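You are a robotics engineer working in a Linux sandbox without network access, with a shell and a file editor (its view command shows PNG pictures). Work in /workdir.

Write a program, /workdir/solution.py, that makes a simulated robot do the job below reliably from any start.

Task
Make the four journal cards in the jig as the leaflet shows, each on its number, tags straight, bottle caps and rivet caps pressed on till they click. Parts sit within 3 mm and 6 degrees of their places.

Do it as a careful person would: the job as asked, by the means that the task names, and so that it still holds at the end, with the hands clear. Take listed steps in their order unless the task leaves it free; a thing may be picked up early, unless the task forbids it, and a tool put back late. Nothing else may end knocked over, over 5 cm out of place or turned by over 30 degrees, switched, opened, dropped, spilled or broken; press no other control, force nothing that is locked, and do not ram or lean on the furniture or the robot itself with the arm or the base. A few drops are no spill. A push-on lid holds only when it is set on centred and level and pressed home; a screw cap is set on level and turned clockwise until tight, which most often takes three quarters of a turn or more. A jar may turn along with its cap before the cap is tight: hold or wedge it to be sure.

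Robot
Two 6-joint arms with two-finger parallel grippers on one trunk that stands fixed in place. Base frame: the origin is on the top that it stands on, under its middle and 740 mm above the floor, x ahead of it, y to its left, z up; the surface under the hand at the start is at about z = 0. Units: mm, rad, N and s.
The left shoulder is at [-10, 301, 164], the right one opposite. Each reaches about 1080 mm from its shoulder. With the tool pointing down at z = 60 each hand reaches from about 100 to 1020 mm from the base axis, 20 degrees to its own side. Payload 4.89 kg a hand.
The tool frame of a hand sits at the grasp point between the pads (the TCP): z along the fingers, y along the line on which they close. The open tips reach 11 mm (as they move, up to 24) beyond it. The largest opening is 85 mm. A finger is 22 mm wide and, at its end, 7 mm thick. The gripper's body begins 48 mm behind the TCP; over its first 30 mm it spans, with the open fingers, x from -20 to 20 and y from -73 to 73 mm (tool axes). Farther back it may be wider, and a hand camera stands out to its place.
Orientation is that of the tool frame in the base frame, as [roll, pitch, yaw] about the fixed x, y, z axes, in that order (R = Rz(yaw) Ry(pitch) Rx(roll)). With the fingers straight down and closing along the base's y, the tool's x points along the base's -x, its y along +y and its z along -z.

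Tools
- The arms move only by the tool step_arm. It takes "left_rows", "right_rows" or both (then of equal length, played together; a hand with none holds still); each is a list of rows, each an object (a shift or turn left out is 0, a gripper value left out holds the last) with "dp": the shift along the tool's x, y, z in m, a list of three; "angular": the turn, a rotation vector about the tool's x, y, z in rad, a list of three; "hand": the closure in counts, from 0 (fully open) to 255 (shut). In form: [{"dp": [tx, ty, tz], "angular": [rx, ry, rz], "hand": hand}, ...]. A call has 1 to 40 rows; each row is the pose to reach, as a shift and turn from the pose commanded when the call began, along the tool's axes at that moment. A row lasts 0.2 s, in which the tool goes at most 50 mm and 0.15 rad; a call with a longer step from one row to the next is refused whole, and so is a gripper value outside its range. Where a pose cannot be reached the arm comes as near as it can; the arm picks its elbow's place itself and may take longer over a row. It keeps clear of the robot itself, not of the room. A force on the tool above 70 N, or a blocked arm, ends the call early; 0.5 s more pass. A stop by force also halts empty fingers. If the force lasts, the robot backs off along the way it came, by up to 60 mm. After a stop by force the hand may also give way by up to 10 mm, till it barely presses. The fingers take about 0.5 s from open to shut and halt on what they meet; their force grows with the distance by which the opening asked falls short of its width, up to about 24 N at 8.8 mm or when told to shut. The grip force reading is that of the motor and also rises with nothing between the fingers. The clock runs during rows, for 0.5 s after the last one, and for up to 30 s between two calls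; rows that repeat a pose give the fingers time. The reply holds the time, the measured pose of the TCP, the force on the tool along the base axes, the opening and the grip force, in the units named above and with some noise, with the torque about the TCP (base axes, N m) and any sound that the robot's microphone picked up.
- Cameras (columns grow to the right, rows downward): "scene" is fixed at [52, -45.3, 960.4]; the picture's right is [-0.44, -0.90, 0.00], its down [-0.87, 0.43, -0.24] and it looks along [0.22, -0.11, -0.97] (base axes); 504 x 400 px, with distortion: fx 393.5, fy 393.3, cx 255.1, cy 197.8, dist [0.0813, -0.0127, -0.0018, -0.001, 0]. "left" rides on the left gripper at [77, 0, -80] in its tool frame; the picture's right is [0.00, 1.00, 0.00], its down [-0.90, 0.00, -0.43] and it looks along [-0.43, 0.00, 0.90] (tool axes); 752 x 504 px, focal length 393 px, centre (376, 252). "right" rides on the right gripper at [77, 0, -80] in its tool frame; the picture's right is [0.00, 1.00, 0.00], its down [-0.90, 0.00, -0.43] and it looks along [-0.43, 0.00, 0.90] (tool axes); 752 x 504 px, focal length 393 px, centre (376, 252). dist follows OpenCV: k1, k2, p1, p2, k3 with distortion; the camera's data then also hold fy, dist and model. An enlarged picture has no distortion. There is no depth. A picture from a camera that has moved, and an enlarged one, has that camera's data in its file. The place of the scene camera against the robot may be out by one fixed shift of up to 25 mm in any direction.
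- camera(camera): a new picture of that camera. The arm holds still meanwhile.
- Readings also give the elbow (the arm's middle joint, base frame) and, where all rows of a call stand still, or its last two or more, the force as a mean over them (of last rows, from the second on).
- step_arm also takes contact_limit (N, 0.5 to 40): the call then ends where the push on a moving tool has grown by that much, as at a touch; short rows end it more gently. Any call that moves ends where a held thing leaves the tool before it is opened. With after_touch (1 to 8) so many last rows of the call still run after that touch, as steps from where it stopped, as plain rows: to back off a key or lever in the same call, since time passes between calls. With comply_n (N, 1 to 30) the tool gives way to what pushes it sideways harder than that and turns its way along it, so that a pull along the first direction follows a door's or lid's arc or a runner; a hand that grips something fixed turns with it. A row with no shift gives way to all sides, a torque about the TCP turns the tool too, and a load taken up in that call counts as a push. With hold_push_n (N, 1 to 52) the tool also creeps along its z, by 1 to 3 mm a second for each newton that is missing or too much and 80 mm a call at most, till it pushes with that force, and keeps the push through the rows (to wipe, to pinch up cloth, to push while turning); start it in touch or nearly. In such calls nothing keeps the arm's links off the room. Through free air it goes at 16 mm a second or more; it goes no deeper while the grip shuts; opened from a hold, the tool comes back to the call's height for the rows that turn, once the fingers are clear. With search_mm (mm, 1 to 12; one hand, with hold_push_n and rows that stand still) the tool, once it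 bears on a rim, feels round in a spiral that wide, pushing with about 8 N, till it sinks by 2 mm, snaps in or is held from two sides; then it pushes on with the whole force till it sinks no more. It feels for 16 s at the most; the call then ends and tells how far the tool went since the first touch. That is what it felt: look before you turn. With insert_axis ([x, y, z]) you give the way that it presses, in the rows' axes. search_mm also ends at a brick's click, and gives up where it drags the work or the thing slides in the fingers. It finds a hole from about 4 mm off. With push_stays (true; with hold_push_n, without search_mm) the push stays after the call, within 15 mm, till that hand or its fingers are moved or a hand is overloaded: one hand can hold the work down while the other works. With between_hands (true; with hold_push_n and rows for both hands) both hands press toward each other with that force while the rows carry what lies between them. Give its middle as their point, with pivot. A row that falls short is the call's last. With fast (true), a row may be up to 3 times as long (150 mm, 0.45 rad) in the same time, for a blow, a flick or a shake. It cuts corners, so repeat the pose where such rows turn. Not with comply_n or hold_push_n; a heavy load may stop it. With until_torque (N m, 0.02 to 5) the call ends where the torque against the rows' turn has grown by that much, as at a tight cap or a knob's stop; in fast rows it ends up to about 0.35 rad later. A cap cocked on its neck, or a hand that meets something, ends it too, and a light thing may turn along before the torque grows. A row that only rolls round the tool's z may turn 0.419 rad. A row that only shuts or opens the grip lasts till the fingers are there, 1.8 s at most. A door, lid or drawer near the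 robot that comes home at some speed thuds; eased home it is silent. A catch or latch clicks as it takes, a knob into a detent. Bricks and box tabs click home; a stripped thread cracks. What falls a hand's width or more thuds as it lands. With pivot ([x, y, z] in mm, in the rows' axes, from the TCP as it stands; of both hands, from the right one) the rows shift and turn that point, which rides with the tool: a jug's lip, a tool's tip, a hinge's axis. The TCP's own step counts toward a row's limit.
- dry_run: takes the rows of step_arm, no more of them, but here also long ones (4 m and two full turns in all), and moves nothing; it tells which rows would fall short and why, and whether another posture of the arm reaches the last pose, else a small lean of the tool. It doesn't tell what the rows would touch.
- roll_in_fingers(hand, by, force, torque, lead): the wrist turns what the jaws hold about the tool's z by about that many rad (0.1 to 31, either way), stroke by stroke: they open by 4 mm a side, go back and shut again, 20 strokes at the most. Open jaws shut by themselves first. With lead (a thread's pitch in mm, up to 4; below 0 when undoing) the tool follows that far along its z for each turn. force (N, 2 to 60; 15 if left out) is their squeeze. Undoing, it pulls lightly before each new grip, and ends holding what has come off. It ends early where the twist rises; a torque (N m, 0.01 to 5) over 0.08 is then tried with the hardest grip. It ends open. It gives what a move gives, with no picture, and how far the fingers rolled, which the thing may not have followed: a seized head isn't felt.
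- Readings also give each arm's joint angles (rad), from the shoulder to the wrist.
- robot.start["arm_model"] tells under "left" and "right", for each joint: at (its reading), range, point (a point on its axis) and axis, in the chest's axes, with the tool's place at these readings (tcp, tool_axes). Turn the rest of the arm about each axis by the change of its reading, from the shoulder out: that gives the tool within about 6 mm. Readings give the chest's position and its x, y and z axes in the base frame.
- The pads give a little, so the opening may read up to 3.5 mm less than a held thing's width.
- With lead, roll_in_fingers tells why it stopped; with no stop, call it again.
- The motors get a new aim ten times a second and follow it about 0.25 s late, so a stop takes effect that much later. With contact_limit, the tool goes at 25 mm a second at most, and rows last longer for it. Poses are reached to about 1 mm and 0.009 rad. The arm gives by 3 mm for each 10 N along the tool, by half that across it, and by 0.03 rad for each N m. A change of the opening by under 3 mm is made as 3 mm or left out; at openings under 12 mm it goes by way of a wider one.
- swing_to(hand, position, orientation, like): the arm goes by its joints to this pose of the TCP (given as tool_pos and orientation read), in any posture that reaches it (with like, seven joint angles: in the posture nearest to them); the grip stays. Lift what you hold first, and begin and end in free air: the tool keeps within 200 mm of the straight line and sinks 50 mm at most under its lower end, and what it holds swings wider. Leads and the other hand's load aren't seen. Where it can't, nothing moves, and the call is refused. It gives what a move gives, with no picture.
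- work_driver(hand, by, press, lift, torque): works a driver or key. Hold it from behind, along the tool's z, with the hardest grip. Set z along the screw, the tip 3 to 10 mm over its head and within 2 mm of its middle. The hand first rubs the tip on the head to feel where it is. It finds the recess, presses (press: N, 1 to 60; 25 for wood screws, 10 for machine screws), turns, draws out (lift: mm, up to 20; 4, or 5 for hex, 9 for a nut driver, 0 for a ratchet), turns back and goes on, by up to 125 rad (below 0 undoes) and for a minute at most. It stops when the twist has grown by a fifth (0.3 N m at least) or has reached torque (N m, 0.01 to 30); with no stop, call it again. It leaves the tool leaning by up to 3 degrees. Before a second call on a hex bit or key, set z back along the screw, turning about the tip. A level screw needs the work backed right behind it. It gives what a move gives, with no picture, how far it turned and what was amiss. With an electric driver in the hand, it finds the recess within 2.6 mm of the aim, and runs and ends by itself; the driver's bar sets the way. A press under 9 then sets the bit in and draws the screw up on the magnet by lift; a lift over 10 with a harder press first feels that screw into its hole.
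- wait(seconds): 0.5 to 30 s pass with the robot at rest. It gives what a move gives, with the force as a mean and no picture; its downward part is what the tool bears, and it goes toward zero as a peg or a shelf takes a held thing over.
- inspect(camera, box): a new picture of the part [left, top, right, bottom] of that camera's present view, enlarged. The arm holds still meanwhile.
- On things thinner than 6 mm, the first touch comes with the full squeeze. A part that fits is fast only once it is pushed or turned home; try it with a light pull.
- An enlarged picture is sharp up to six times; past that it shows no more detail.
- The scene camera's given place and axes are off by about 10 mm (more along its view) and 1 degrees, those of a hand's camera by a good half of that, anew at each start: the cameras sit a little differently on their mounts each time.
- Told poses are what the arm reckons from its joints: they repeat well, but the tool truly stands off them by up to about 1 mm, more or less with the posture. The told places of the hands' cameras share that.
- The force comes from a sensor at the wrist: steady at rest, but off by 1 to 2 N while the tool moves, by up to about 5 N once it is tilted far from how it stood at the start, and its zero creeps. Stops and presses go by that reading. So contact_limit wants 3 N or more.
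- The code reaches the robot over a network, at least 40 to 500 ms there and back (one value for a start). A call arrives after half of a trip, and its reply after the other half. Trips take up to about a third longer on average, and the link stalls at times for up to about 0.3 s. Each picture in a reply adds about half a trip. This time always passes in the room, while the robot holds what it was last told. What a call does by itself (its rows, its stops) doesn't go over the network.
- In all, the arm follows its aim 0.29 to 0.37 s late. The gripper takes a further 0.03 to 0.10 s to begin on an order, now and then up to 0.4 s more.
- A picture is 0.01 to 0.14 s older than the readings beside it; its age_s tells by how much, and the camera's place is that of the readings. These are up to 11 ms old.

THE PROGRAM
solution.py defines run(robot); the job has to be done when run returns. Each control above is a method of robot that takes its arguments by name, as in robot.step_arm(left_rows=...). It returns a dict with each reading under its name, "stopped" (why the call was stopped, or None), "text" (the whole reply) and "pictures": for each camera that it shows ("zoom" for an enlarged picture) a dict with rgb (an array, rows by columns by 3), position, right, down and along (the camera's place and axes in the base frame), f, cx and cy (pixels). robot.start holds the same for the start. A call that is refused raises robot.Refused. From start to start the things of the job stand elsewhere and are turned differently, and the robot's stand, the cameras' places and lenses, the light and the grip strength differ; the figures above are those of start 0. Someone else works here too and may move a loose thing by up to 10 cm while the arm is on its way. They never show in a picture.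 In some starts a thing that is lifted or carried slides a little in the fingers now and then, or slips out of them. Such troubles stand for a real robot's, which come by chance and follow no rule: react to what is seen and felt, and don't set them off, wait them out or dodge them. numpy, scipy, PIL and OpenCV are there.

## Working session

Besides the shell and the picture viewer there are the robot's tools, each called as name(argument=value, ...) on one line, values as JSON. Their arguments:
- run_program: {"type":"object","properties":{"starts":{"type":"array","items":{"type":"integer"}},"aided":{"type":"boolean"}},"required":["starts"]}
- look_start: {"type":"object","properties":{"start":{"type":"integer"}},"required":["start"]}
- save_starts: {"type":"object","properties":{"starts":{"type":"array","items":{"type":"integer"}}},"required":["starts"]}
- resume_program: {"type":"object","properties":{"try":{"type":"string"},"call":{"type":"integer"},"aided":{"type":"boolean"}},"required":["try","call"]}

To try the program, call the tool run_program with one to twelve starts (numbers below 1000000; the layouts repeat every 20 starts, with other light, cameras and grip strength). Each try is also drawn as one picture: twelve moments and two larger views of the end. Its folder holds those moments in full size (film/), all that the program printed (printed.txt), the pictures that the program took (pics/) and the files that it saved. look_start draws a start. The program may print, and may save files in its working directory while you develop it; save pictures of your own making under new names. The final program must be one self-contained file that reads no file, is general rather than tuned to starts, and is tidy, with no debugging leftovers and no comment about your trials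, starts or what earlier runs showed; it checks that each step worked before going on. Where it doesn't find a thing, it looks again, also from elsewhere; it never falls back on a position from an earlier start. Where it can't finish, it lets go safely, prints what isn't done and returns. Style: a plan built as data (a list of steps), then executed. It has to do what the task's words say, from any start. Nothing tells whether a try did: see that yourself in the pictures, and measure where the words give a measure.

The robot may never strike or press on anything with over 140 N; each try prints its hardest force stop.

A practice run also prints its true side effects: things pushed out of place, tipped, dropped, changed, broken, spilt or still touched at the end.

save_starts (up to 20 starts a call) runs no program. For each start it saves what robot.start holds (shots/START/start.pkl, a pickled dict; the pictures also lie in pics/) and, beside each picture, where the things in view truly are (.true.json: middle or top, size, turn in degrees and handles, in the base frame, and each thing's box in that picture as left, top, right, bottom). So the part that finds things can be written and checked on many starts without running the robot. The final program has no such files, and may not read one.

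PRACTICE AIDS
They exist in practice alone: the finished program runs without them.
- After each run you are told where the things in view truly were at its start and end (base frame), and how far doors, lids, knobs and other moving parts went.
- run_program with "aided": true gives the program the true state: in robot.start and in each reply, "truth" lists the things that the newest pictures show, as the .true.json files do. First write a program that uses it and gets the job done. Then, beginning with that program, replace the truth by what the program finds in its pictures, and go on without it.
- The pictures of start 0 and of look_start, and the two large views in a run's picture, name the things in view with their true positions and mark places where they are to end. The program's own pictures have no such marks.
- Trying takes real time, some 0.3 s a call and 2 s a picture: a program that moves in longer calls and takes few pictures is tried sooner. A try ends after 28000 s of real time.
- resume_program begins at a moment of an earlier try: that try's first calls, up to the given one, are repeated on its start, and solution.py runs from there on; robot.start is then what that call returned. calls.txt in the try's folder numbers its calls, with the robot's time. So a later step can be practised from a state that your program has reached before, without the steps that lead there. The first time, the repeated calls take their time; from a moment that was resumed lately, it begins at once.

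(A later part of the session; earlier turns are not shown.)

```bash
cd /workdir && cat src/h_cell.py
```

```text
# ---------------------------------------------------------------- the workplace

TABLE = block((-400, -2000, -200), (1500, 2000, 0))
MAST = [block((-50, -32, 0), (48, 32, 135)), Solid(Pose(np.array([-6.0, 0, 0]), rot([0, -0.1, 0])), (88, 88, 1000), True),
        block((-130, -100, 900), (105, 40, 1100))]
WORK = block((-400, -2000, -200), (1500, 2000, 46))
CLUTTER_HEIGHT = 125.0
WALL_GAP = 3.5          # between the table's edge and the wall
TILE = np.array([105.0, 130.0])
SIDE_STEPS = [(-62, 0, -25), (-35, 60, -25), (-35, -60, -25), (0, 70, -20), (0, -70, -20), (40, 0, -30), (0, 0, -110)]
CALIBRATION_VIEWS = [(120, 300, 20), (60, 220, -20), (0, 300, 20), (0, 300, -20),      # heading, distance, aside
                     (-60, 220, 20), (-120, 300, -20), (-180, 220, 0)]


def corners(centre, half):
    return centre + np.array(list(itertools.product(*((-h, h) for h in np.broadcast_to(half, 2)), (0, 15))))


def frame(thing, pose=None):
    """Points that take in a thing with some room round it."""
    return (pose or thing.pose) @ corners(0, np.array(thing.kind.size[:2]) / 2 + 12)


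class Cell:
    """The two hands and what is known of the things round them."""

    def __init__(self, robot):
        self.hands = [Hand(robot, 'right'), Hand(robot, 'left')]
        self.active = self.hands[0]
        self.tall = [*MAST, block((150, -2000, 0), (1500, 2000, CLUTTER_HEIGHT))]
        self.low = [TABLE]
        self.pockets = {}
        self.loose = []
        self.placed = {}
        self.stands = []
        self.tiles = []
        self.viewpoints = []

    # ---- getting about

    def solids(self, without=None):
        things = [*self.pockets.values(), *self.loose, *self.placed.values()]
        return self.low + [solid for thing in things if thing is not without for solid in solids_of(thing)]

    def near(self, point, reach, without=None):
        return [solid for solid in self.solids(without)
                if np.hypot(*(solid.pose.p - point)[:2]) < reach + np.hypot(*solid.size[:2]) / 2]

    def cover(self, thing):
        """The solids that may hide a thing's edges."""
        return [solid for solid in self.near(thing.pose.p, thing.kind.radius + 15, thing)
                if solid.pose.p[2] + solid.size[2] > thing.pose.p[2] + 2.5]

    def obstacles(self, hand, solids=(WORK,), parked=True, margin=ARM_GAP):
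        """What a hand has to avoid: the tall things, the other arm and these solids."""
        other, = (one for one in self.hands if one is not hand)
        return Obstacles([*self.tall, *solids], other.bulk(other.home if parked else other.pose, margin))

    def fly(self, hand, goal, gap=None):
        hand.rise()
        route = hand.route(goal, hand.gap if gap is None else gap, self.obstacles(hand, parked=False))
        if route is None:
            raise Trouble(f'the {hand.side} arm has no free way')
        hand.trail = [hand.aim] + route[2::4]
        hand.follow(route, gap)

    def park(self, hand):
        if hand.aim.apart(hand.home)[0] > 5:
            self.fly(hand, hand.home)

    def travel(self, hand, goal, gap=None):
        if hand is not self.active:
            self.park(self.active)
            self.active = hand
        self.fly(hand, goal, gap)

    def vantages(self, hand, point, distance, wanted_aside=0):
        """Free poses from which a hand's camera faces a point, each with its cost and heading."""
        options = [(abs(lean + 8) / 20 + abs(aside - wanted_aside) / 15, heading,
                    vantage(pointing(heading * DEG, lean * DEG), point, distance, 17 * DEG, aside * DEG))
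                   for heading in range(0, 360, 30) for lean in (0, -15, 15, 30) for aside in (0, -20, 20)]
        room = hand.clearance([pose for *_, pose in options], OPEN, self.obstacles(hand, margin=50)).min(axis=0)
        return [(cost + max(0, 50 - free) / 25, *rest) for (cost, *rest), free in zip(options, room) if free > 12]

    def look(self, point, half, distance):
        """A shot of the surroundings of a point, from a place that has not been used for it yet."""
        used = [eye for target, eye in self.viewpoints if np.linalg.norm(target - point) < 30]
        samples = np.vstack([corners(point, half * share)[::2] for share in (0.2, 0.6)])
        options = []
        for hand in self.hands:
            for cost, heading, pose in self.vantages(hand, point, distance) if hand.aligned else ():
                repeats = sum(max(0, 1 - 2 * np.linalg.norm(pose @ CAMERA_MOUNT.p - eye) / distance) for eye in used)
                cost += 6 * hand.hidden(pose, samples, self.tall) + 5 * repeats + 0.5 * (heading % 180 != 0)
                options.append((cost + 0.2 * hand.effort(pose) + (hand is not self.active), hand, pose))
        if not options:
            raise Trouble('there is no free view')
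        _, hand, pose = min(options, key=lambda option: option[0])
        self.viewpoints.append((point, pose @ CAMERA_MOUNT.p))
        self.travel(hand, pose, OPEN)
        shot = hand.shoot(corners(point, half))
        shot.blockers += self.tall
        return shot

    # ---- the first survey

    def survey(self):
        for hand in self.hands:
            hand.follow([hand.aim])
            self.park(hand)
        overview, jig = self.overview()
        self.find_walls(overview, jig)
        for hand in self.hands:
            self.align(hand, jig, overview)
        if not self.pockets:
            raise Trouble('the pockets of the jig cannot be made out')
        self.find_back_wall()
        self.find_boards(overview, self.scan())

    def overview(self):
        for hand, heading in itertools.product(self.hands, (0, 25, -25)):
            self.travel(hand, Pose(hand.home.p + [70, 0, 0], pointing(heading * DEG)), OPEN)
            shot = hand.shoot()
            pose = find_jig(shot)
            if pose is not None:
                return shot, Thing(POCKETS, pose)
        raise Trouble('the jig is nowhere to be seen')

    def find_walls(self, shot, jig):
        """Set out the side wall, the leaning leaflet with the wall behind it, and the clutter on the left."""
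        x, y, _ = jig.pose.p
        wall, _ = find_border(shot, Pose.flat(400, y - 420, 0, -np.pi / 2), (220, 0), 500, False)
        side = Solid(wall @ Pose.flat(200 + WALL_GAP, 0, 0), (400, 3000, 1500))
        shot.blockers.append(side)
        edge, _ = find_border(shot, Pose.flat(x + 200, y, 0), (100, 150), LEAFLET_WIDTH, True)
        shot.blockers.pop()
        slope = Pose(np.zeros(3), rot([0, -LEAFLET_SLOPE, 0]))
        leaflet = Solid(edge @ slope @ Pose.flat(LEAFLET_LENGTH / 2, 0, -10), (LEAFLET_LENGTH, LEAFLET_WIDTH + 4, 10))
        back = edge.p[0] + LEAFLET_LENGTH * np.cos(LEAFLET_SLOPE)
        self.tall = [*MAST, side, leaflet, block((back, -2000, 0), (1500, 2000, 1500)),
                     block((150, y + 400, 0), (back, 2000, CLUTTER_HEIGHT)),
                     block((edge.p[0] - 40, y + 410, 0), (back, 2000, 280))]
        xs = np.arange(x - 165, back - TILE[0] / 2, 2 * TILE[0])
        ys = np.linspace(wall.p[1] + TILE[1] - 10, y + 400 - TILE[1], 1 + int((y + 400 - wall.p[1]) / TILE[1] / 2))
        self.tiles = [np.array([min(u, edge.p[0] - 50) if abs(v - edge.p[1]) < 200 else u, v, 0])
                      for k, v in enumerate(ys) for u in xs[::(-1) ** k]]

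    def find_back_wall(self):
        """Move the wall behind the leaflet back to where the table ends, if that shows beside the leaflet."""
        side, _, back = self.tall[len(MAST):][:3]
        guess = Pose.flat(back.pose.p[0] - back.size[0] / 2 + 20, side.pose.p[1] + side.size[0] / 2 + 41, 0)
        self.tiles.append(guess.p - [110, -40, 0])
        with suppress(Trouble):
            shot = self.look(guess.p - [45, 0, 0], 90, 430)
            shot.blockers.remove(back)
            end, contrast = find_border(shot, guess, (50, 0), 56, False)
            if contrast > 0.5:
                back.pose = back.pose.shifted([end.p[0] - guess.p[0] + 16, 0, 0])

    def align(self, hand, jig, overview):
        """Calibrate a hand's camera on the empty jig; the first hand also reads the pockets' numbers."""
        shots, seen = [], Thing(POCKETS, jig.pose)
        for first in (0, 30):
            for heading, distance, aside in CALIBRATION_VIEWS:
                options = [(cost + abs(wrap(other - heading - first, 360)) / 20, pose)
                           for cost, other, pose in self.vantages(hand, jig.top, distance, aside)]
                with suppress(Trouble, ValueError):
                    self.travel(hand, min(options, key=lambda option: option[0])[1], OPEN)
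                    shots.append(hand.shoot(corners(jig.top, (70, 95))))
            hand.aligned = min(align_camera(hand, shots, seen) for _ in range(3)) < 0.35
            if hand.aligned:
                break
        if not hand.aligned:
            return
        pockets = [Thing(POCKET, seen.pose @ Pose.flat(*place, 0)) for place in POCKET_PLACES]
        hand.white = np.median(np.vstack([tint(shot, pocket, 16) for shot in shots for pocket in pockets]), axis=0)
        if not self.pockets:
            jig.pose = seen.pose
            for pocket in pockets:
                read_number(max(shots, key=lambda shot: read_number(shot, pocket, *POCKET_DIGIT)), pocket, *POCKET_DIGIT)
                self.pockets[pocket.label] = pocket
            self.low += solids_of(Thing(PLATE, jig.pose.shifted(-PLATE.height * UP)))
        if hand is overview.hand:
            self.find_walls(overview, jig)

    def scan(self):
        """Look over the whole table for the parts as they are laid out; gives the shots."""
        shots = []
        for tile in self.tiles:
            with suppress(Trouble):
                shots.append((tile, self.look(tile, TILE + 50, 430)))
        for (kind, way), (tile, shot) in itertools.product(HANDLING.items(), shots):
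            for part in spot(shot, kind, at_height(tile, way.lying), TILE + 5):
                if self.is_new(part, shot):
                    self.note(part)
                    part.rough = not way.stand
                    self.stands += [(kind, part.pose)] * bool(way.stand)
                    self.low += [Solid(part.pose @ Pose.flat(x, 0, -way.lying), (*size, way.lying), kind.round)
                                 for x, *size in way.stand]
        return [shot for _, shot in shots]

    def find_boards(self, overview, shots):
        for board, kinds in ((REST, (CARD, TAG)), (BOARD, (DAISY, CAP))):
            parts = [part for part in self.loose if part.kind in kinds]
            if parts:
                centre = at_height(np.mean([part.pose.p for part in parts], axis=0), 0)
                thing = Thing(board, seek(overview, board, centre, 50, 2.5, np.arange(-104, -75) * DEG)[0][0])
                fit(thing, [overview], LEVEL, 4)
                fit(thing, [shot for shot in shots if shot.shows(thing.top)] or [overview], LEVEL, 5)
                self.low += solids_of(thing)
                for part in parts:
                    part.pose = part.pose if part.kind.period else Pose(part.pose.p, thing.pose.R)

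    # ---- keeping track of the parts

    def is_new(self, part, shot):
        """Whether what a shot shows as a part is not some thing already known."""
        ray = (part.middle - shot.pose.p) / np.linalg.norm(part.middle - shot.pose.p)
        for other in [*self.loose, *self.placed.values()]:
            aside = np.linalg.norm(np.cross(other.middle - shot.pose.p, ray))
            if other.kind is part.kind and aside < part.kind.size[1] * (0.7 if other.label == part.label else 0.2):
                return False
            if other.kind is CAP and part.kind is RIVET and aside < CAP.radius:
                return False
        return True

    def note(self, part):
        self.loose = [other for other in self.loose if part.label is None or str(other) != str(part)] + [part]

    def sightings(self, shot, kind, point, reach, close):
        """The parts that a shot shows round a point, each slid along the line of sight onto the things below it."""
        ways = [(z, False) for z in (2, 12, 22)] + [(z, True) for z in (8, 20) if close and kind is not RIVET]
        for (z, leaning), face in itertools.product(ways, kind.faces):
            for part in spot(shot, face, at_height(point, z), reach, leaning):
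                ray = part.pose.p - shot.pose.p
                feet = part.pose.p + np.outer(np.arange(26, -1, -1) - part.pose.p[2], ray / ray[2])
                solids = Obstacles(self.near(part.pose.p, 60))
                yield replace(part, kind=kind, pose=Pose(feet[np.argmax(solids.distance(feet) < 0.5)], part.pose.R))

    def search(self, kind, label, origin, everywhere):
        """Look for a missing part round the place where it was last, and then maybe all over the table."""
        origin = at_height(origin, 0)
        views = [(origin, 55, 240), (origin, 115, 380), (origin, 70, 280)]
        if everywhere:
            tiles = sorted(self.tiles, key=lambda tile: np.linalg.norm(tile - origin))
            views = 2 * (views + [(tile, TILE + 5, 430) for tile in tiles])
        refuted = []
        for point, reach, distance in views:
            with suppress(Trouble):
                shot = self.look(point, reach + kind.radius, distance)
                for part in self.sightings(shot, kind, point, reach, distance < 300):
                    checks = sum(np.hypot(*(part.pose.p - place)[:2]) < 12 for place in refuted)
                    if checks < 2 and part.label == label and self.is_new(part, shot):
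                        refuted.append(part.pose.p)
                        if self.examine(part) and part.label == label and self.is_new(part, shot):
                            self.note(part)
                            return part
        return None

    def examine(self, part):
        """Look at a part from two sides to see how it lies; tells whether it is there."""
        self.viewpoints = []
        return self.locate(part, [self.look(part.middle, part.kind.radius + 22, 240) for _ in range(2)])

    def view_twice(self, hand, thing, tool, gap=None):
        """Shots of a thing: from off to one side of a tool pose, if there is room, and then hovering over it."""
        hover = hovering(tool)
        sides = [hovering(hover @ Pose(np.array(offset, float))) for offset in SIDE_STEPS]
        room = hand.clearance(sides, gap or hand.gap, self.obstacles(hand)).min(axis=0)
        shots = []
        for pose in [sides[np.argmax(np.minimum(room, 8))]] * int(room.max() > 0) + [hover]:
            self.travel(hand, pose, gap)
            shots.append(hand.shoot(np.vstack([frame(thing), frame(hand.load, hand.carried)])
                                    if hand.load and pose is hover else frame(thing)))
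        return shots

    def pin_down(self, thing, shots):
        """Fit a level thing from several starts, since its edges may run close to others; gives the share found."""
        start, trials = thing.pose, []
        shots = [shot for shot in shots[:-1] if len(shot.trace(thing, 0, 1)[0]) > 12] + shots[-1:]
        for offset in ((0, 0), (1.2, 1.2), (1.2, -1.2), (-1.2, 1.2), (-1.2, -1.2)):
            thing.pose = start @ Pose.flat(*offset, 0)
            trials.append((fit(thing, shots, LEVEL, 1 if any(offset) else 3, self.cover(thing)), thing.pose))
        share, thing.pose = max(trials, key=lambda trial: trial[0])
        return share

    def locate(self, part, shots):
        """Fit a part to shots, at whatever height and tilt it lies; tells whether it is there.

        Level poses on the known surfaces come first, and free ones have to fit clearly better.
        """
        kind, cover, foot = part.kind, self.cover(part), part.middle[2] - part.kind.height / 2
        resting = [[spun(yaw) @ kind.stance(tilt)] for tilt in kind.tilts
                   for yaw in np.arange(0, 360, 30 if 0 < tilt < np.pi else 360) * DEG]
        surfaces = {round(solid.pose.p[2] + solid.size[2], 1) for solid in self.near(part.middle, 12, part)}
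        trials = [(z, resting, LEVEL) for z in sorted(surfaces, key=lambda z: abs(z - foot))]
        trials += [(z, *free) for z in (foot, 6, 16, 28) for free in ((resting, UPRIGHT), (resting[:1] + LEANINGS, LOOSE))]
        merit, share, best = 0, 0, part
        for z, groups, slack in trials:
            if merit > (0.85 if slack is LEVEL else 0.66):
                break
            cell = (1.2 if kind is CARD else 0.6) * (1.4 if slack is LOOSE else 1)
            for face, stances, shot in itertools.product(kind.faces, groups, shots):
                (start, _), = seek(shot, face, at_height(part.middle, z), 14, cell, stances=stances)
                trial = Thing(face, start, part.label)
                if slack is not LEVEL and fit(trial, [shot], slack, 3.5, cover) < 0.4:
                    continue
                found, doubt = fit(trial, shots, slack, 2.5, cover, 0.5), 0.12 * (slack is not LEVEL)
                if found - doubt > merit and trial.middle[2] > kind.height / 2 - 1 and identify(trial, part, shots):
                    merit, share, best = found - doubt, found, trial
        if merit < 0.42:
            return False
        freed = replace(best)
        if kind is not RIVET and fit(freed, shots, LOOSE, 2.5, cover, 0.5) > share + 0.07:
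            best = freed
        if best.kind is kind.back:
            best.pose = best.pose @ Pose(kind.height * UP, rot([np.pi, 0, 0]))
        if kind.round and abs(np.cos(best.pose.tilt)) > 0.5:
            best.pose = best.pose.spun_toward(part.pose, kind.period)
        part.pose, part.label, part.rough = best.pose, best.label, False
        return True
```

```bash
cd /workdir && cat src/f_hand.py src/d_room.py; cat dev/t_d.py dev/t_plan.py dev/off.py
```

```text
# ---------------------------------------------------------------- a hand

MARGINS = {'arm': 8, 'wrist': 8, 'body': 3, 'fingers': 0}
STIFFNESS = 3.0         # of the arm along the tool, in N/mm
ARM_GAP = 26.0          # that the robot keeps between a hand and an arm
SHUFFLES = np.random.default_rng(0).uniform(-1, 1, (90, 6)) * [12, 12, 12, 0.05, 0.05, 0.05]


def vantage(axes, point, distance, ahead, aside=0.0):
    """The tool pose whose camera sees a point from that far, at those angles to the tool's z."""
    ray = np.array([-np.tan(ahead), np.tan(aside), 1])
    return Pose(point - axes @ (distance * ray / np.linalg.norm(ray) + CAMERA_MOUNT.p), axes)


def line(start, end, step):
    distance, angle = start.apart(end)
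    count = 1 + int(max(distance / step, angle / 0.1))
    return [start.toward(end, k / count) for k in range(1, count + 1)]


class Hand:
    """One arm with its gripper and camera."""

    def __init__(self, robot, side):
        self.robot, self.side = robot, side
        self.arm = Linkage(robot.start['arm_model'][side], robot.start['chest position'])
        self.lens = robot.start['pictures'][side]
        self.home = Pose(self.arm.base + [140, -np.sign(self.arm.base[1]) * WRIST_SIDE, 396], pointing(0))
        self.correction, self.aligned = Pose(np.zeros(3)), False
        self.white = np.ones(3)
        self.load, self.hold = None, None
        self.heard = ''
        self.take_readings(robot.start)
        self.aim, self.trail = self.pose, []

    def take_readings(self, reply):
        self.pose = Pose(np.array(reply[f'{self.side}_tool_pos'], float),
                         Rotation.from_euler('xyz', reply[f'{self.side}_orientation']).as_matrix())
        self.angles = np.delete(np.array(reply[f'{self.side}_joint angles'], float), 2)
        self.force = np.array(reply[f'{self.side}_force'], float)
        self.gap = reply[f'{self.side}_finger_gap']
        self.heard += str(reply.get('heard', ''))

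    # ---- moving

    def play(self, poses, gap=None, **limits):
        """Run through poses, one row each; tells why the robot stopped early, if it did."""
        for first in range(0, len(poses), 40):
            path = [self.aim] + poses[first:first + 40]
            steps = [self.aim.inverse() @ pose for pose in path[1:]]
            rows = [{'dp': (step.p / 1000).tolist(), 'angular': rotvec(step.R).tolist()} for step in steps]
            if gap is not None:
                rows[0]['hand'] = int(np.clip(round(255 * (1 - gap / OPEN)), 0, 255))
            try:
                reply = self.robot.step_arm(**{f'{self.side}_rows': rows}, **limits)
            except self.robot.Refused as refusal:
                raise Trouble(f'a move was refused: {refusal}') from refusal
            self.take_readings(reply)
            self.aim = path[-1]
            if reply['stopped']:
                passed = [pose for one, two in zip(path, path[1:]) for pose in [one] + line(one, two, 0.3)]
                self.aim = min(passed, key=lambda pose: np.dot(pose.apart(self.pose), [1, 100]))
                return reply['stopped']
        return None

    def follow(self, poses, gap=None):
        """Run through poses in free air and make sure that the hand got there."""
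        stop = self.play(poses + poses[-1:], gap)
        distance, angle = self.pose.apart(poses[-1])
        self.check_grip()
        if stop or distance > 1.6 or angle > 0.012:
            self.aim = self.pose
            if stop or distance > 15 or angle > 0.06:
                raise Trouble(f'the {self.side} arm did not get to its pose ({stop or "out of reach"})')
            self.play(line(self.aim, poses[-1], 20) + poses[-1:])

    def settle(self, target, tolerance=0.45):
        """Go straight to a pose and correct the aim till the hand is there."""
        self.follow(line(self.aim, target, 15))
        for _ in range(4):
            error = target.p - self.pose.p
            if np.hypot(error[0], error[1]) <= tolerance:
                return
            self.aim = self.aim.shifted(-0.7 * error)
            self.play([target, target])

    def feel(self, stops, limit, step=1.5):
        """Creep through poses; tells whether something was touched on the way."""
        poses = [pose for one, two in zip([self.aim] + stops, stops) for pose in line(one, two, step)]
        stop = self.play(poses, contact_limit=limit)
        self.check_grip()
        if not stop and self.pose.apart(stops[-1])[0] > limit / 2 + 1:
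            self.aim = self.pose
            raise Trouble(f'the {self.side} arm does not reach down there')
        return bool(stop)

    def rise(self):
        """Lift the fingers a little, if the arm lets them, and draw them back till they clear all the parts."""
        if self.aim.p[2] < HOVER - 3:
            start = self.aim.shifted(LIFT * UP)
            try:
                self.follow(line(self.aim, start, 5) + line(start, hovering(start), 14))
            except Trouble:
                self.check_grip()
                self.follow(line(self.aim, hovering(self.aim), 8))

    def grip(self, gap):
        self.play([self.aim] * 3, gap)

    @property
    def carried(self):
        """The pose of the part in the fingers."""
        return self.pose @ self.hold.tool.inverse()

    def check_grip(self):
        if self.load and self.gap < self.hold.width - 3:
            raise Dropped(f'the {self.load} is not in the fingers')

    # ---- planning

    def clearance(self, poses, gap, obstacles):
        """The least room, in each pose, round the fingers and round the rest of the arm."""
        result = np.full((2, len(poses)), -np.inf)
        angles = np.array([self.arm.joints(pose) for pose in poses])
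        within = np.isfinite(angles[:, 0])
        if not within.any():
            return result
        balls = self.arm.balls(angles[within], gap)
        room = {'joints': 200 * self.arm.slack(angles[within]) - 12}
        for name, margin in MARGINS.items():
            centres, radii = balls[name]
            distance = obstacles.distance(centres.reshape(-1, 3)).reshape(len(centres), -1)
            room[name] = (distance - radii).min(axis=1) - margin
        for one, two in itertools.product(('body', 'fingers'), ('column', 'arm')):
            between = np.linalg.norm(balls[one][0][:, :, None] - balls[two][0][:, None], axis=3)
            room[one, two] = (between - balls[one][1][:, None] - balls[two][1]).min(axis=(1, 2)) - ARM_GAP - 4
        result[:, within] = room.pop('fingers'), np.min(list(room.values()), axis=0)
        return result

    def effort(self, pose):
        """How far the joints have to turn to a pose."""
        return np.abs(self.arm.joints(pose) - self.angles).max()

    def bulk(self, pose, margin=0.0):
        """Centres and radii of balls over the whole arm with the tool in a pose."""
        balls = self.arm.balls(self.arm.joints(pose), self.gap).values()
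        return np.vstack([centres[0] for centres, _ in balls]), np.concatenate([radii for _, radii in balls]) + margin

    def leg(self, start, end, level):
        """Poses from one to another as the joints would go or, if level, swinging evenly round the base."""
        ends = np.array([self.arm.joints(start), self.arm.joints(end)])
        one, two = start.p - self.arm.base, end.p - self.arm.base
        sweep = wrap(np.arctan2(two[1], two[0]) - np.arctan2(one[1], one[0]))
        two = turn(-sweep) @ two
        count = 1 + int(np.abs(ends[1] - ends[0]).max() / 0.12)
        while True:
            shares = np.arange(1, count + 1) / count
            poses = self.arm.poses(ends[0] + shares[:, None] * (ends[1] - ends[0]))
            if level:
                poses = [Pose(self.arm.base + turn(t * sweep) @ (one + t * (two - one)), pose.R)
                         for t, pose in zip(shares, poses)]
            steps = np.max([a.apart(b) for a, b in zip([start] + poses, poses)], axis=0)
            excess = np.max(steps / [28 if self.load else 42, 0.13])
            if excess <= 1:
                return poses
            count = 1 + int(count * excess)

    def retreat(self, pose, gap, obstacles):
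        """Small steps from a pose, each into more room, till there is enough or no more to be had."""
        poses, room = [pose], self.clearance([pose], gap, obstacles).min()
        while room < 10:
            options = [poses[-1] @ nudge(twist) for twist in SHUFFLES]
            rooms = self.clearance(options, gap, obstacles).min(axis=0)
            if rooms.max() <= room + 0.3:
                break
            poses, room = poses + [options[rooms.argmax()]], rooms.max()
        return poses

    def route(self, goal, gap, obstacles):
        """Poses that lead to a goal clear of everything, or None."""
        if self.clearance([goal], gap, obstacles).min() < -9:
            return None
        leaving, arriving = (self.retreat(pose, gap, obstacles) for pose in (self.aim, goal))
        middle = self.link(leaving[-1], arriving[-1], gap, obstacles)
        return middle and leaving[1:] + middle + arriving[-2::-1]

    def link(self, start, goal, gap, obstacles):
        """Free poses from a start to a goal, by way of other stops if need be; or None."""
        stops = [start, goal, self.home]
        for pose in stops[:2]:
            inward = at_height(self.arm.base - pose.p, 0)
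            ways = -pose.R[:, 2], UP, inward / np.linalg.norm(inward), [1, 0, 0], [0, -np.sign(pose.p[1]), 0]
            stops += [pose.shifted(np.multiply(way, length)) for way in ways for length in (70, 180)]
            stops += [Pose(np.array([350, 0.8 * pose.p[1] + y, z]), pointing(other.yaw + np.pi))
                      for other in stops[:2] for y in (0, 0.3 * self.arm.base[1]) for z in (130, 320)]
        stops += self.trail
        room = self.clearance(stops, gap, obstacles).min(axis=0)
        needed = min(8, *(room[:2] - 1))
        if not np.isfinite(needed):
            return None
        stops = [stop for stop, free in zip(stops, room >= needed) if free]
        angles = np.array([self.arm.joints(stop) for stop in stops])
        lengths, legs = 1 + cdist(angles, angles), {}
        while True:
            before = dijkstra(lengths, indices=1, return_predecessors=True)[1]
            poses, at = [], 0
            if before[at] < 0:
                return None
            while at != 1:
                hop = at, before[at]
                if hop not in legs:
                    tries = (self.leg(stops[hop[0]], stops[hop[1]], level) for level in (True, False))
                    legs[hop] = next((leg for leg in tries if self.clearance(leg, gap, obstacles).min() >= needed), None)
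                if not legs[hop]:
                    lengths[hop] = lengths[hop[::-1]] = np.inf
                    break
                poses, at = poses + poses[-1:] + legs[hop], hop[1]
            else:
                return poses

    # ---- looking

    def hidden(self, pose, points, solids):
        """The share of the points that the arm or these solids hide from the camera."""
        shares = np.linspace(0.03, 0.6, 12)[:, None, None]
        rays = (points + shares * (pose @ CAMERA_MOUNT.p - points)).reshape(-1, 3)
        return (Obstacles(solids, self.bulk(pose)).distance(rays).reshape(len(shares), -1) < 0).any(axis=0).mean()

    def blockers(self, pose):
        """The parts of the gripper that are in front of the camera."""
        tip, half = tip_reach(self.gap), self.gap / 2
        boxes = [block((-21, -76, tip - 110), (21, 76, tip - 62))]
        for side in (-1, 1):
            for inner, outer, width, back, front in ((0, 14, 13, 40, -2), (-1, 24, 15, 52, 30), (-1, 45, 19, 64, 46)):
                low, high = sorted((side * (half + inner), side * (half + outer)))
                boxes.append(block((-width, low, tip - back), (width, high, tip - front)))
        return [Solid(pose @ box.pose, box.size) for box in boxes]

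    def shoot(self, points=None):
        """A picture enlarged to take in these points, or the whole view."""
        size = np.array(self.lens['rgb'].shape[1::-1], float)
        middle, half = size / 2, size / 2
        if points is not None:
            local = (self.pose @ CAMERA_MOUNT @ self.correction).inverse() @ points
            pixels = self.lens['f'] * local[:, :2] / np.maximum(local[:, 2:], 1) + [self.lens['cx'], self.lens['cy']]
            low, high = np.clip(pixels.min(axis=0), 0, size), np.clip(pixels.max(axis=0), 0, size)
            half = size / 2 * np.clip(((high - low) / size).max(), 1 / 6, 1)
            middle = np.clip((low + high) / 2, half, size - half)
        box = [int(round(v)) for v in (*(middle - half), *(middle + half))]
        picture = self.robot.inspect(camera=self.side, box=box)['pictures']['zoom']
        load = [Solid(self.carried @ Pose(-2 * UP), np.add(self.load.kind.size, 4))] if self.load else []
        return Shot(picture, self, self.blockers(self.pose), load)


# ---------------------------------------------------------------- obstacles

@dataclass(eq=False)
class Solid:
    """A box or upright cylinder; its pose sits in the middle of its foot."""
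    pose: Pose
    size: tuple
    round: bool = False


def block(low, high):
    low, high = np.array(low, float), np.array(high, float)
    return Solid(Pose(at_height((low + high) / 2, low[2])), high - low)


def solids_of(thing):
    """The solids that a thing is made of."""
    pose, kind = thing.pose, thing.kind
    solids = [Solid(pose, kind.size, kind.round)]
    if kind is CARD:
        solids += [Solid(pose @ Pose.flat(*post, CARD.height), POST_SIZE, True) for post in (DAISY_POST, TAG_POST)]
    if kind is POCKET:
        for sx, sy in itertools.product((-1, 1), repeat=2):
            solids += [Solid(pose @ Pose.flat(sx * 40.4, sy * 30.3, 0), (15.8, 3.6, GUIDE_HEIGHT)),
                       Solid(pose @ Pose.flat(sx * 46.4, sy * 24.3, 0), (3.8, 15.6, GUIDE_HEIGHT))]
    return solids


def beyond(one, two):
    """The signed distance from a square corner, given those from its two faces."""
    return np.sqrt(np.maximum(one, 0) ** 2 + np.maximum(two, 0) ** 2) + np.minimum(np.maximum(one, two), 0)


class Obstacles:
    """Distances to a set of solids and balls."""

    def __init__(self, solids, balls=None):
        axes, half = np.array([s.pose.R for s in solids]), np.array([s.size for s in solids], float) / 2
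        middles = np.array([s.pose @ [0, 0, s.size[2] / 2] for s in solids])
        self.axes = axes.transpose(2, 0, 1).astype(np.float32)
        self.origin = np.einsum('sj,sjk->ks', middles, axes)[..., None].astype(np.float32)
        self.bend = (half[:, :1] * [[s.round] for s in solids]).astype(np.float32)
        self.half = half.T[..., None].astype(np.float32)
        self.balls = balls

    def distance(self, points):
        x, y, z = np.abs(self.axes @ points.T.astype(np.float32) - self.origin) - self.half
        solid = beyond(beyond(x + self.bend, y + self.bend) - self.bend, z).min(axis=0)
        return np.minimum(solid, (cdist(points, self.balls[0]) - self.balls[1]).min(axis=1)) if self.balls else solid

# t_d.py RUN nsteps_done kindname shots x,y,z
exec(open('/workdir/dev/off.py').read())
def scene(run, done):
    k=int(run.split('start')[1]); cell = loadcell(k, f'/workdir/runs/{run}/survey.pkl')
    for p in cell.loose:
        if HANDLING[p.kind].stand: cell.stands.append((p.kind, p.pose))
    f = Fitter(cell)
    for step in PLAN[:done]:
        part = f.find(step); cell.loose.remove(part); part.pose = f.seat(step); cell.placed[step.key] = part
    return cell, f, PLAN[done], f.find(PLAN[done])
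def simulate(f, step, part, n=5):
    seat=f.seat(step)
    for _ in range(n):
        t1 = time.time()
        try: g = f.planner.choose(part, seat)
        except Trouble as e: print('   FAIL', e, f'{time.time()-t1:.1f}s'); break
        print(f"   {part.pose.p.round()} t{part.pose.tilt/DEG:.0f} {show(g, part)} {time.time()-t1:.1f}s", flush=True)
        if g.goal: break
        if g.haul is not None: part.pose = part.pose.shifted(g.haul); continue
        g.hand.load, g.hand.hold = part, g.hold
        tool = f.planner.landing(g.hand, seat); g.hand.load = None
        print(f"      put lean {180-tool.tilt/DEG:.0f} cam {'up' if tool.R[2,0]>0 else 'down'} yaw {tool.yaw/DEG:.0f}")
        P = tool @ g.hold.tool.inverse()
        if g.hold.after < 1.5 and g.hold.before: P = Pose.flat(*P.p[:2], 0, P.yaw)
        part.pose = P
if __name__ == '__main__':
  for a in sys.argv[1:]:
    run, done, idx, p = a.split(':'); idx=eval(idx)
    cell, f, step, part = scene(run, int(done))
    st, hands, shots = loadstate(run, idx); shots=[shots[i] for i in idx]
    part.pose = Pose(np.array(eval(p), float)); part.rough=True
    t=time.time(); print(a, cell.locate(part, shots), part, part.pose.p, part.pose.R[:, 2], f'{time.time()-t:.1f}s')
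    cell.loose.remove(part)
    print('   sightings', [(q.pose.p.round().tolist()) for q in cell.sightings(shots[0], part.kind, part.pose.p, 55, True) if cell.is_new(q, shots[0])]); cell.loose.append(part)
    simulate(f, step, part)
exec(open('/workdir/dev/off.py').read())
if __name__ == '__main__':
    for k in map(int, sys.argv[1].split(',')) if len(sys.argv) > 1 else range(20):
        cell = loadcell(k); fixcell(cell, k); f = Fitter(cell); t0 = time.time()
        out = []
        for step in PLAN[:20]:
            part = f.find(step); seat = f.seat(step)
            for _ in range(5):
                t1 = time.time()
                try: g = f.planner.choose(part, seat)
                except Trouble as e: out.append(f'   {step} {part.pose.p[:2].round()} FAIL {time.time()-t1:.1f}s'); break
                if g.cost > 8 or not g.goal or _: out.append(f"   {step} {part.pose.p[:2].round()} {show(g, part)} {time.time()-t1:.1f}s")
                if g.goal: break
                if g.haul is not None: part.pose = part.pose.shifted(g.haul); continue
                g.hand.load, g.hand.hold = part, g.hold
                tool = f.planner.landing(g.hand, seat); g.hand.load = None
                P = tool @ g.hold.tool.inverse(); lv = P @ part.kind.stance(g.hold.after).inverse()
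                if g.hold.after == np.pi/2: lv = Pose.flat(*lv.p, np.arctan2(P.R[1,2], P.R[0,2]))
                else: lv = Pose.flat(*lv.p, lv.yaw)
                if part.kind is RIVET: lv.p[2] = 0
                part.pose = lv @ part.kind.stance(g.hold.after if g.hold.after > 1 else 0)
            cell.loose.remove(part); part.pose = seat; cell.placed[step.kind, step.number] = part
            if HANDLING[step.kind].loose:
                h, t = f.planner.presser(part, seat)
                if t.tilt < np.pi - 0.01: out.append(f'   {step} press lean {180-t.tilt/DEG:.0f}')
        print(k, round(time.time()-t0, 1), flush=True); print('\n'.join(out)) if out else None
import glob, json, pickle, sys, time
exec(''.join(open(f).read() for f in sorted(glob.glob('/workdir/src/*.py'))))
np.set_printoptions(precision=2, suppress=True, linewidth=200)
class FakeRobot:
    def __init__(s, k=0): s.start = pickle.load(open(f'/workdir/shots/{k%40}/start.pkl', 'rb'))
def loadshot(name, gap=85, hand=None, correction=None):
    name = name.replace('.png', '')
    j = json.load(open(name+'.json')); j['rgb'] = cv2.imread(name+'.png')[..., ::-1]
    hand = hand or Hand(FakeRobot(), 'left'); hand.gap = gap
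    if correction is not None: hand.correction = correction
    s = Shot(j, hand, []); s.blockers = hand.blockers(s.told @ CAMERA_MOUNT.inverse()); return s
def canvas(shot, k=1, gamma=1.0):
    im = (255*(shot.rgb[..., ::-1]/255)**gamma).astype(np.uint8)
    return cv2.resize(im, None, fx=k, fy=k, interpolation=cv2.INTER_CUBIC)
def dots(im, shot, P, col=(0, 255, 0), k=1, r=1):
    for u, v in (shot.project(np.reshape(P, (-1, 3)))+.5)*k-.5: cv2.circle(im, (int(round(u)), int(round(v))), r, col, -1)
def draw(im, shot, thing, col=(0, 255, 0), k=1, r=0):
    P = thing.pose @ shot.outline(thing.kind, thing.pose)[:, :3]; ok = shot.shows(P)
    dots(im, shot, P[ok], col, k, r); dots(im, shot, P[~ok], (0, 0, 255), k, r)
def sheet(ims, cols, out='/workdir/tmp/a.png', w=None):
    if w: ims = [cv2.resize(i, (w, w*i.shape[0]//i.shape[1]), interpolation=cv2.INTER_AREA) for i in ims]
    while len(ims) % cols: ims.append(ims[0]*0)
    cv2.imwrite(out, np.vstack([np.hstack(ims[i:i+cols]) for i in range(0, len(ims), cols)]))
CAL0 = nudge(np.array([-0.61, -1.56, -8.94, 0.00336, 0.00439, 0.00723]))
def loadstate(run, only=None):
    st = pickle.load(open(f'/workdir/runs/{run}/state.pkl', 'rb'))
    hands = {s: Hand(FakeRobot(int(run.split('start')[1])), s) for s in ('left', 'right')}
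    for s, h in hands.items(): h.correction = Pose(*st['cal'][s][:2]); h.white = st['cal'][s][2]; h.gap = 85
    shots = []
    files = sorted(glob.glob(f'/workdir/runs/{run}/pics/*_zoom.png'), key=lambda f: int(f.split('/')[-1].split('_')[0]))
    st['files'] = files
    for k, d in enumerate(st['shots']):
        if only is not None and k not in only: shots.append(None); continue
        if d['rgb'] is None: d['rgb'] = cv2.imread(files[k])[..., ::-1]
        p, R = d['told']; h = hands[d['side']]; h.gap = d.get('gap', 85)
        s = Shot(dict(rgb=d['rgb'], position=p, right=R[:, 0], down=R[:, 1], along=R[:, 2], f=d['f'], cx=d['middle'][0]+.5, cy=d['middle'][1]+.5), h, [])
        s.blockers = h.blockers(s.told @ CAMERA_MOUNT.inverse()); shots.append(s)
    return st, hands, shots
def drawsolid(im, s, so, col=(255, 0, 255), k=1):
    p, R, size, _ = so; P = Pose(p, R); h = np.array(size, float)/2
    if max(size) > 1000: return
    c = loop([(h[0], h[1]), (-h[0], h[1]), (-h[0], -h[1]), (h[0], -h[1])], size[2], 4)[:, :3]
    dots(im, s, P @ c, col, k, 0)
KINDS = {k.name: k for k in (CARD, TAG, DAISY, CAP, RIVET, POCKET)}
def loadcell(k, path=None):
    st = pickle.load(open(path or f"/workdir/runs/{'019' if k < 12 else '020'}_start{k}/survey.pkl", 'rb'))
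    cell = Cell(FakeRobot(k))
    solids = [Solid(Pose(p, R), size, r) for p, R, size, r in st['solids']]
    cell.tall, cell.low, cell.tiles = solids[:st['ntall']], solids[st['ntall']:], st['tiles']
    if path is None: cell.tall = (list(MAST) if isinstance(MAST, (list, tuple)) else [MAST]) + cell.tall[1:]
    if path is None: cell.tall[-1].pose.p[1] += 80
    for n, p, R, label in st['things']:
        t = Thing(KINDS[n], Pose(p, R), label)
        if n == 'rivet cap' and path is None: t.pose.p[2] = max(s.pose.p[2]+s.size[2] for s in cell.low if s.size[0] > 100 and (np.abs(s.pose.inverse() @ p)[:2] < np.array(s.size[:2])/2).all())
        if n == 'pocket': cell.pockets[label] = t
        else: cell.loose.append(t)
    for h in cell.hands:
        h.aligned = True; h.aim = h.pose = h.home; h.angles = h.arm.joints(h.home)
    return cell
def show(g, part):
    if g.hand is None: return None
    t = part.pose @ g.hold.tool
    return f"{g.cost:.1f} {g.hand.side} lean {180-t.tilt/DEG:.0f} cam {'up' if t.R[2,0]>0 else 'down'} yaw {t.yaw/DEG:.0f} x {g.hold.tool.p[0]:.0f} open {g.hold.opening:.0f} depth {-tips_below(t, g.hold.width, part.pose.p[2]):.1f} {'direct' if g.goal else 'HAUL %s' % g.haul if g.haul is not None else 'RELAY %d>%d' % (g.hold.before/DEG, g.hold.after/DEG)}"
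def fixcell(cell, k):
    l = cell.tall[len(MAST)+1]; l.size = (l.size[0], 424, l.size[2])
    cell.tall[len(MAST)].pose.p[1] -= WALL_GAP
    b = cell.tall[len(MAST)+2]; b.pose.p[0] = 726 + b.size[0]/2
    for p in cell.loose:
        if HANDLING[p.kind].stand: cell.stands.append((p.kind, p.pose))
    for kk, x, y in ((4,273,-435),(13,287,-638),(15,225,-402),(17,244,-420),(19,249,-427)):
        cell.loose = [p for p in cell.loose if not (kk == k and p.kind is RIVET and np.hypot(p.pose.p[0]-x, p.pose.p[1]-y) < 5)]
    if k == 15: cell.loose.append(Thing(RIVET, Pose.flat(612,-435,0)))
    for p in cell.loose:
        if k == 7 and np.hypot(p.pose.p[0]-445, p.pose.p[1]+522) < 5: p.pose.p[1] = -525
        for kk, x, y in ((2,431,-503),(19,511,-418)):
            if kk == k and np.hypot(p.pose.p[0]-x, p.pose.p[1]-y) < 5: p.pose = p.pose @ RIVET.stance(np.pi)
```

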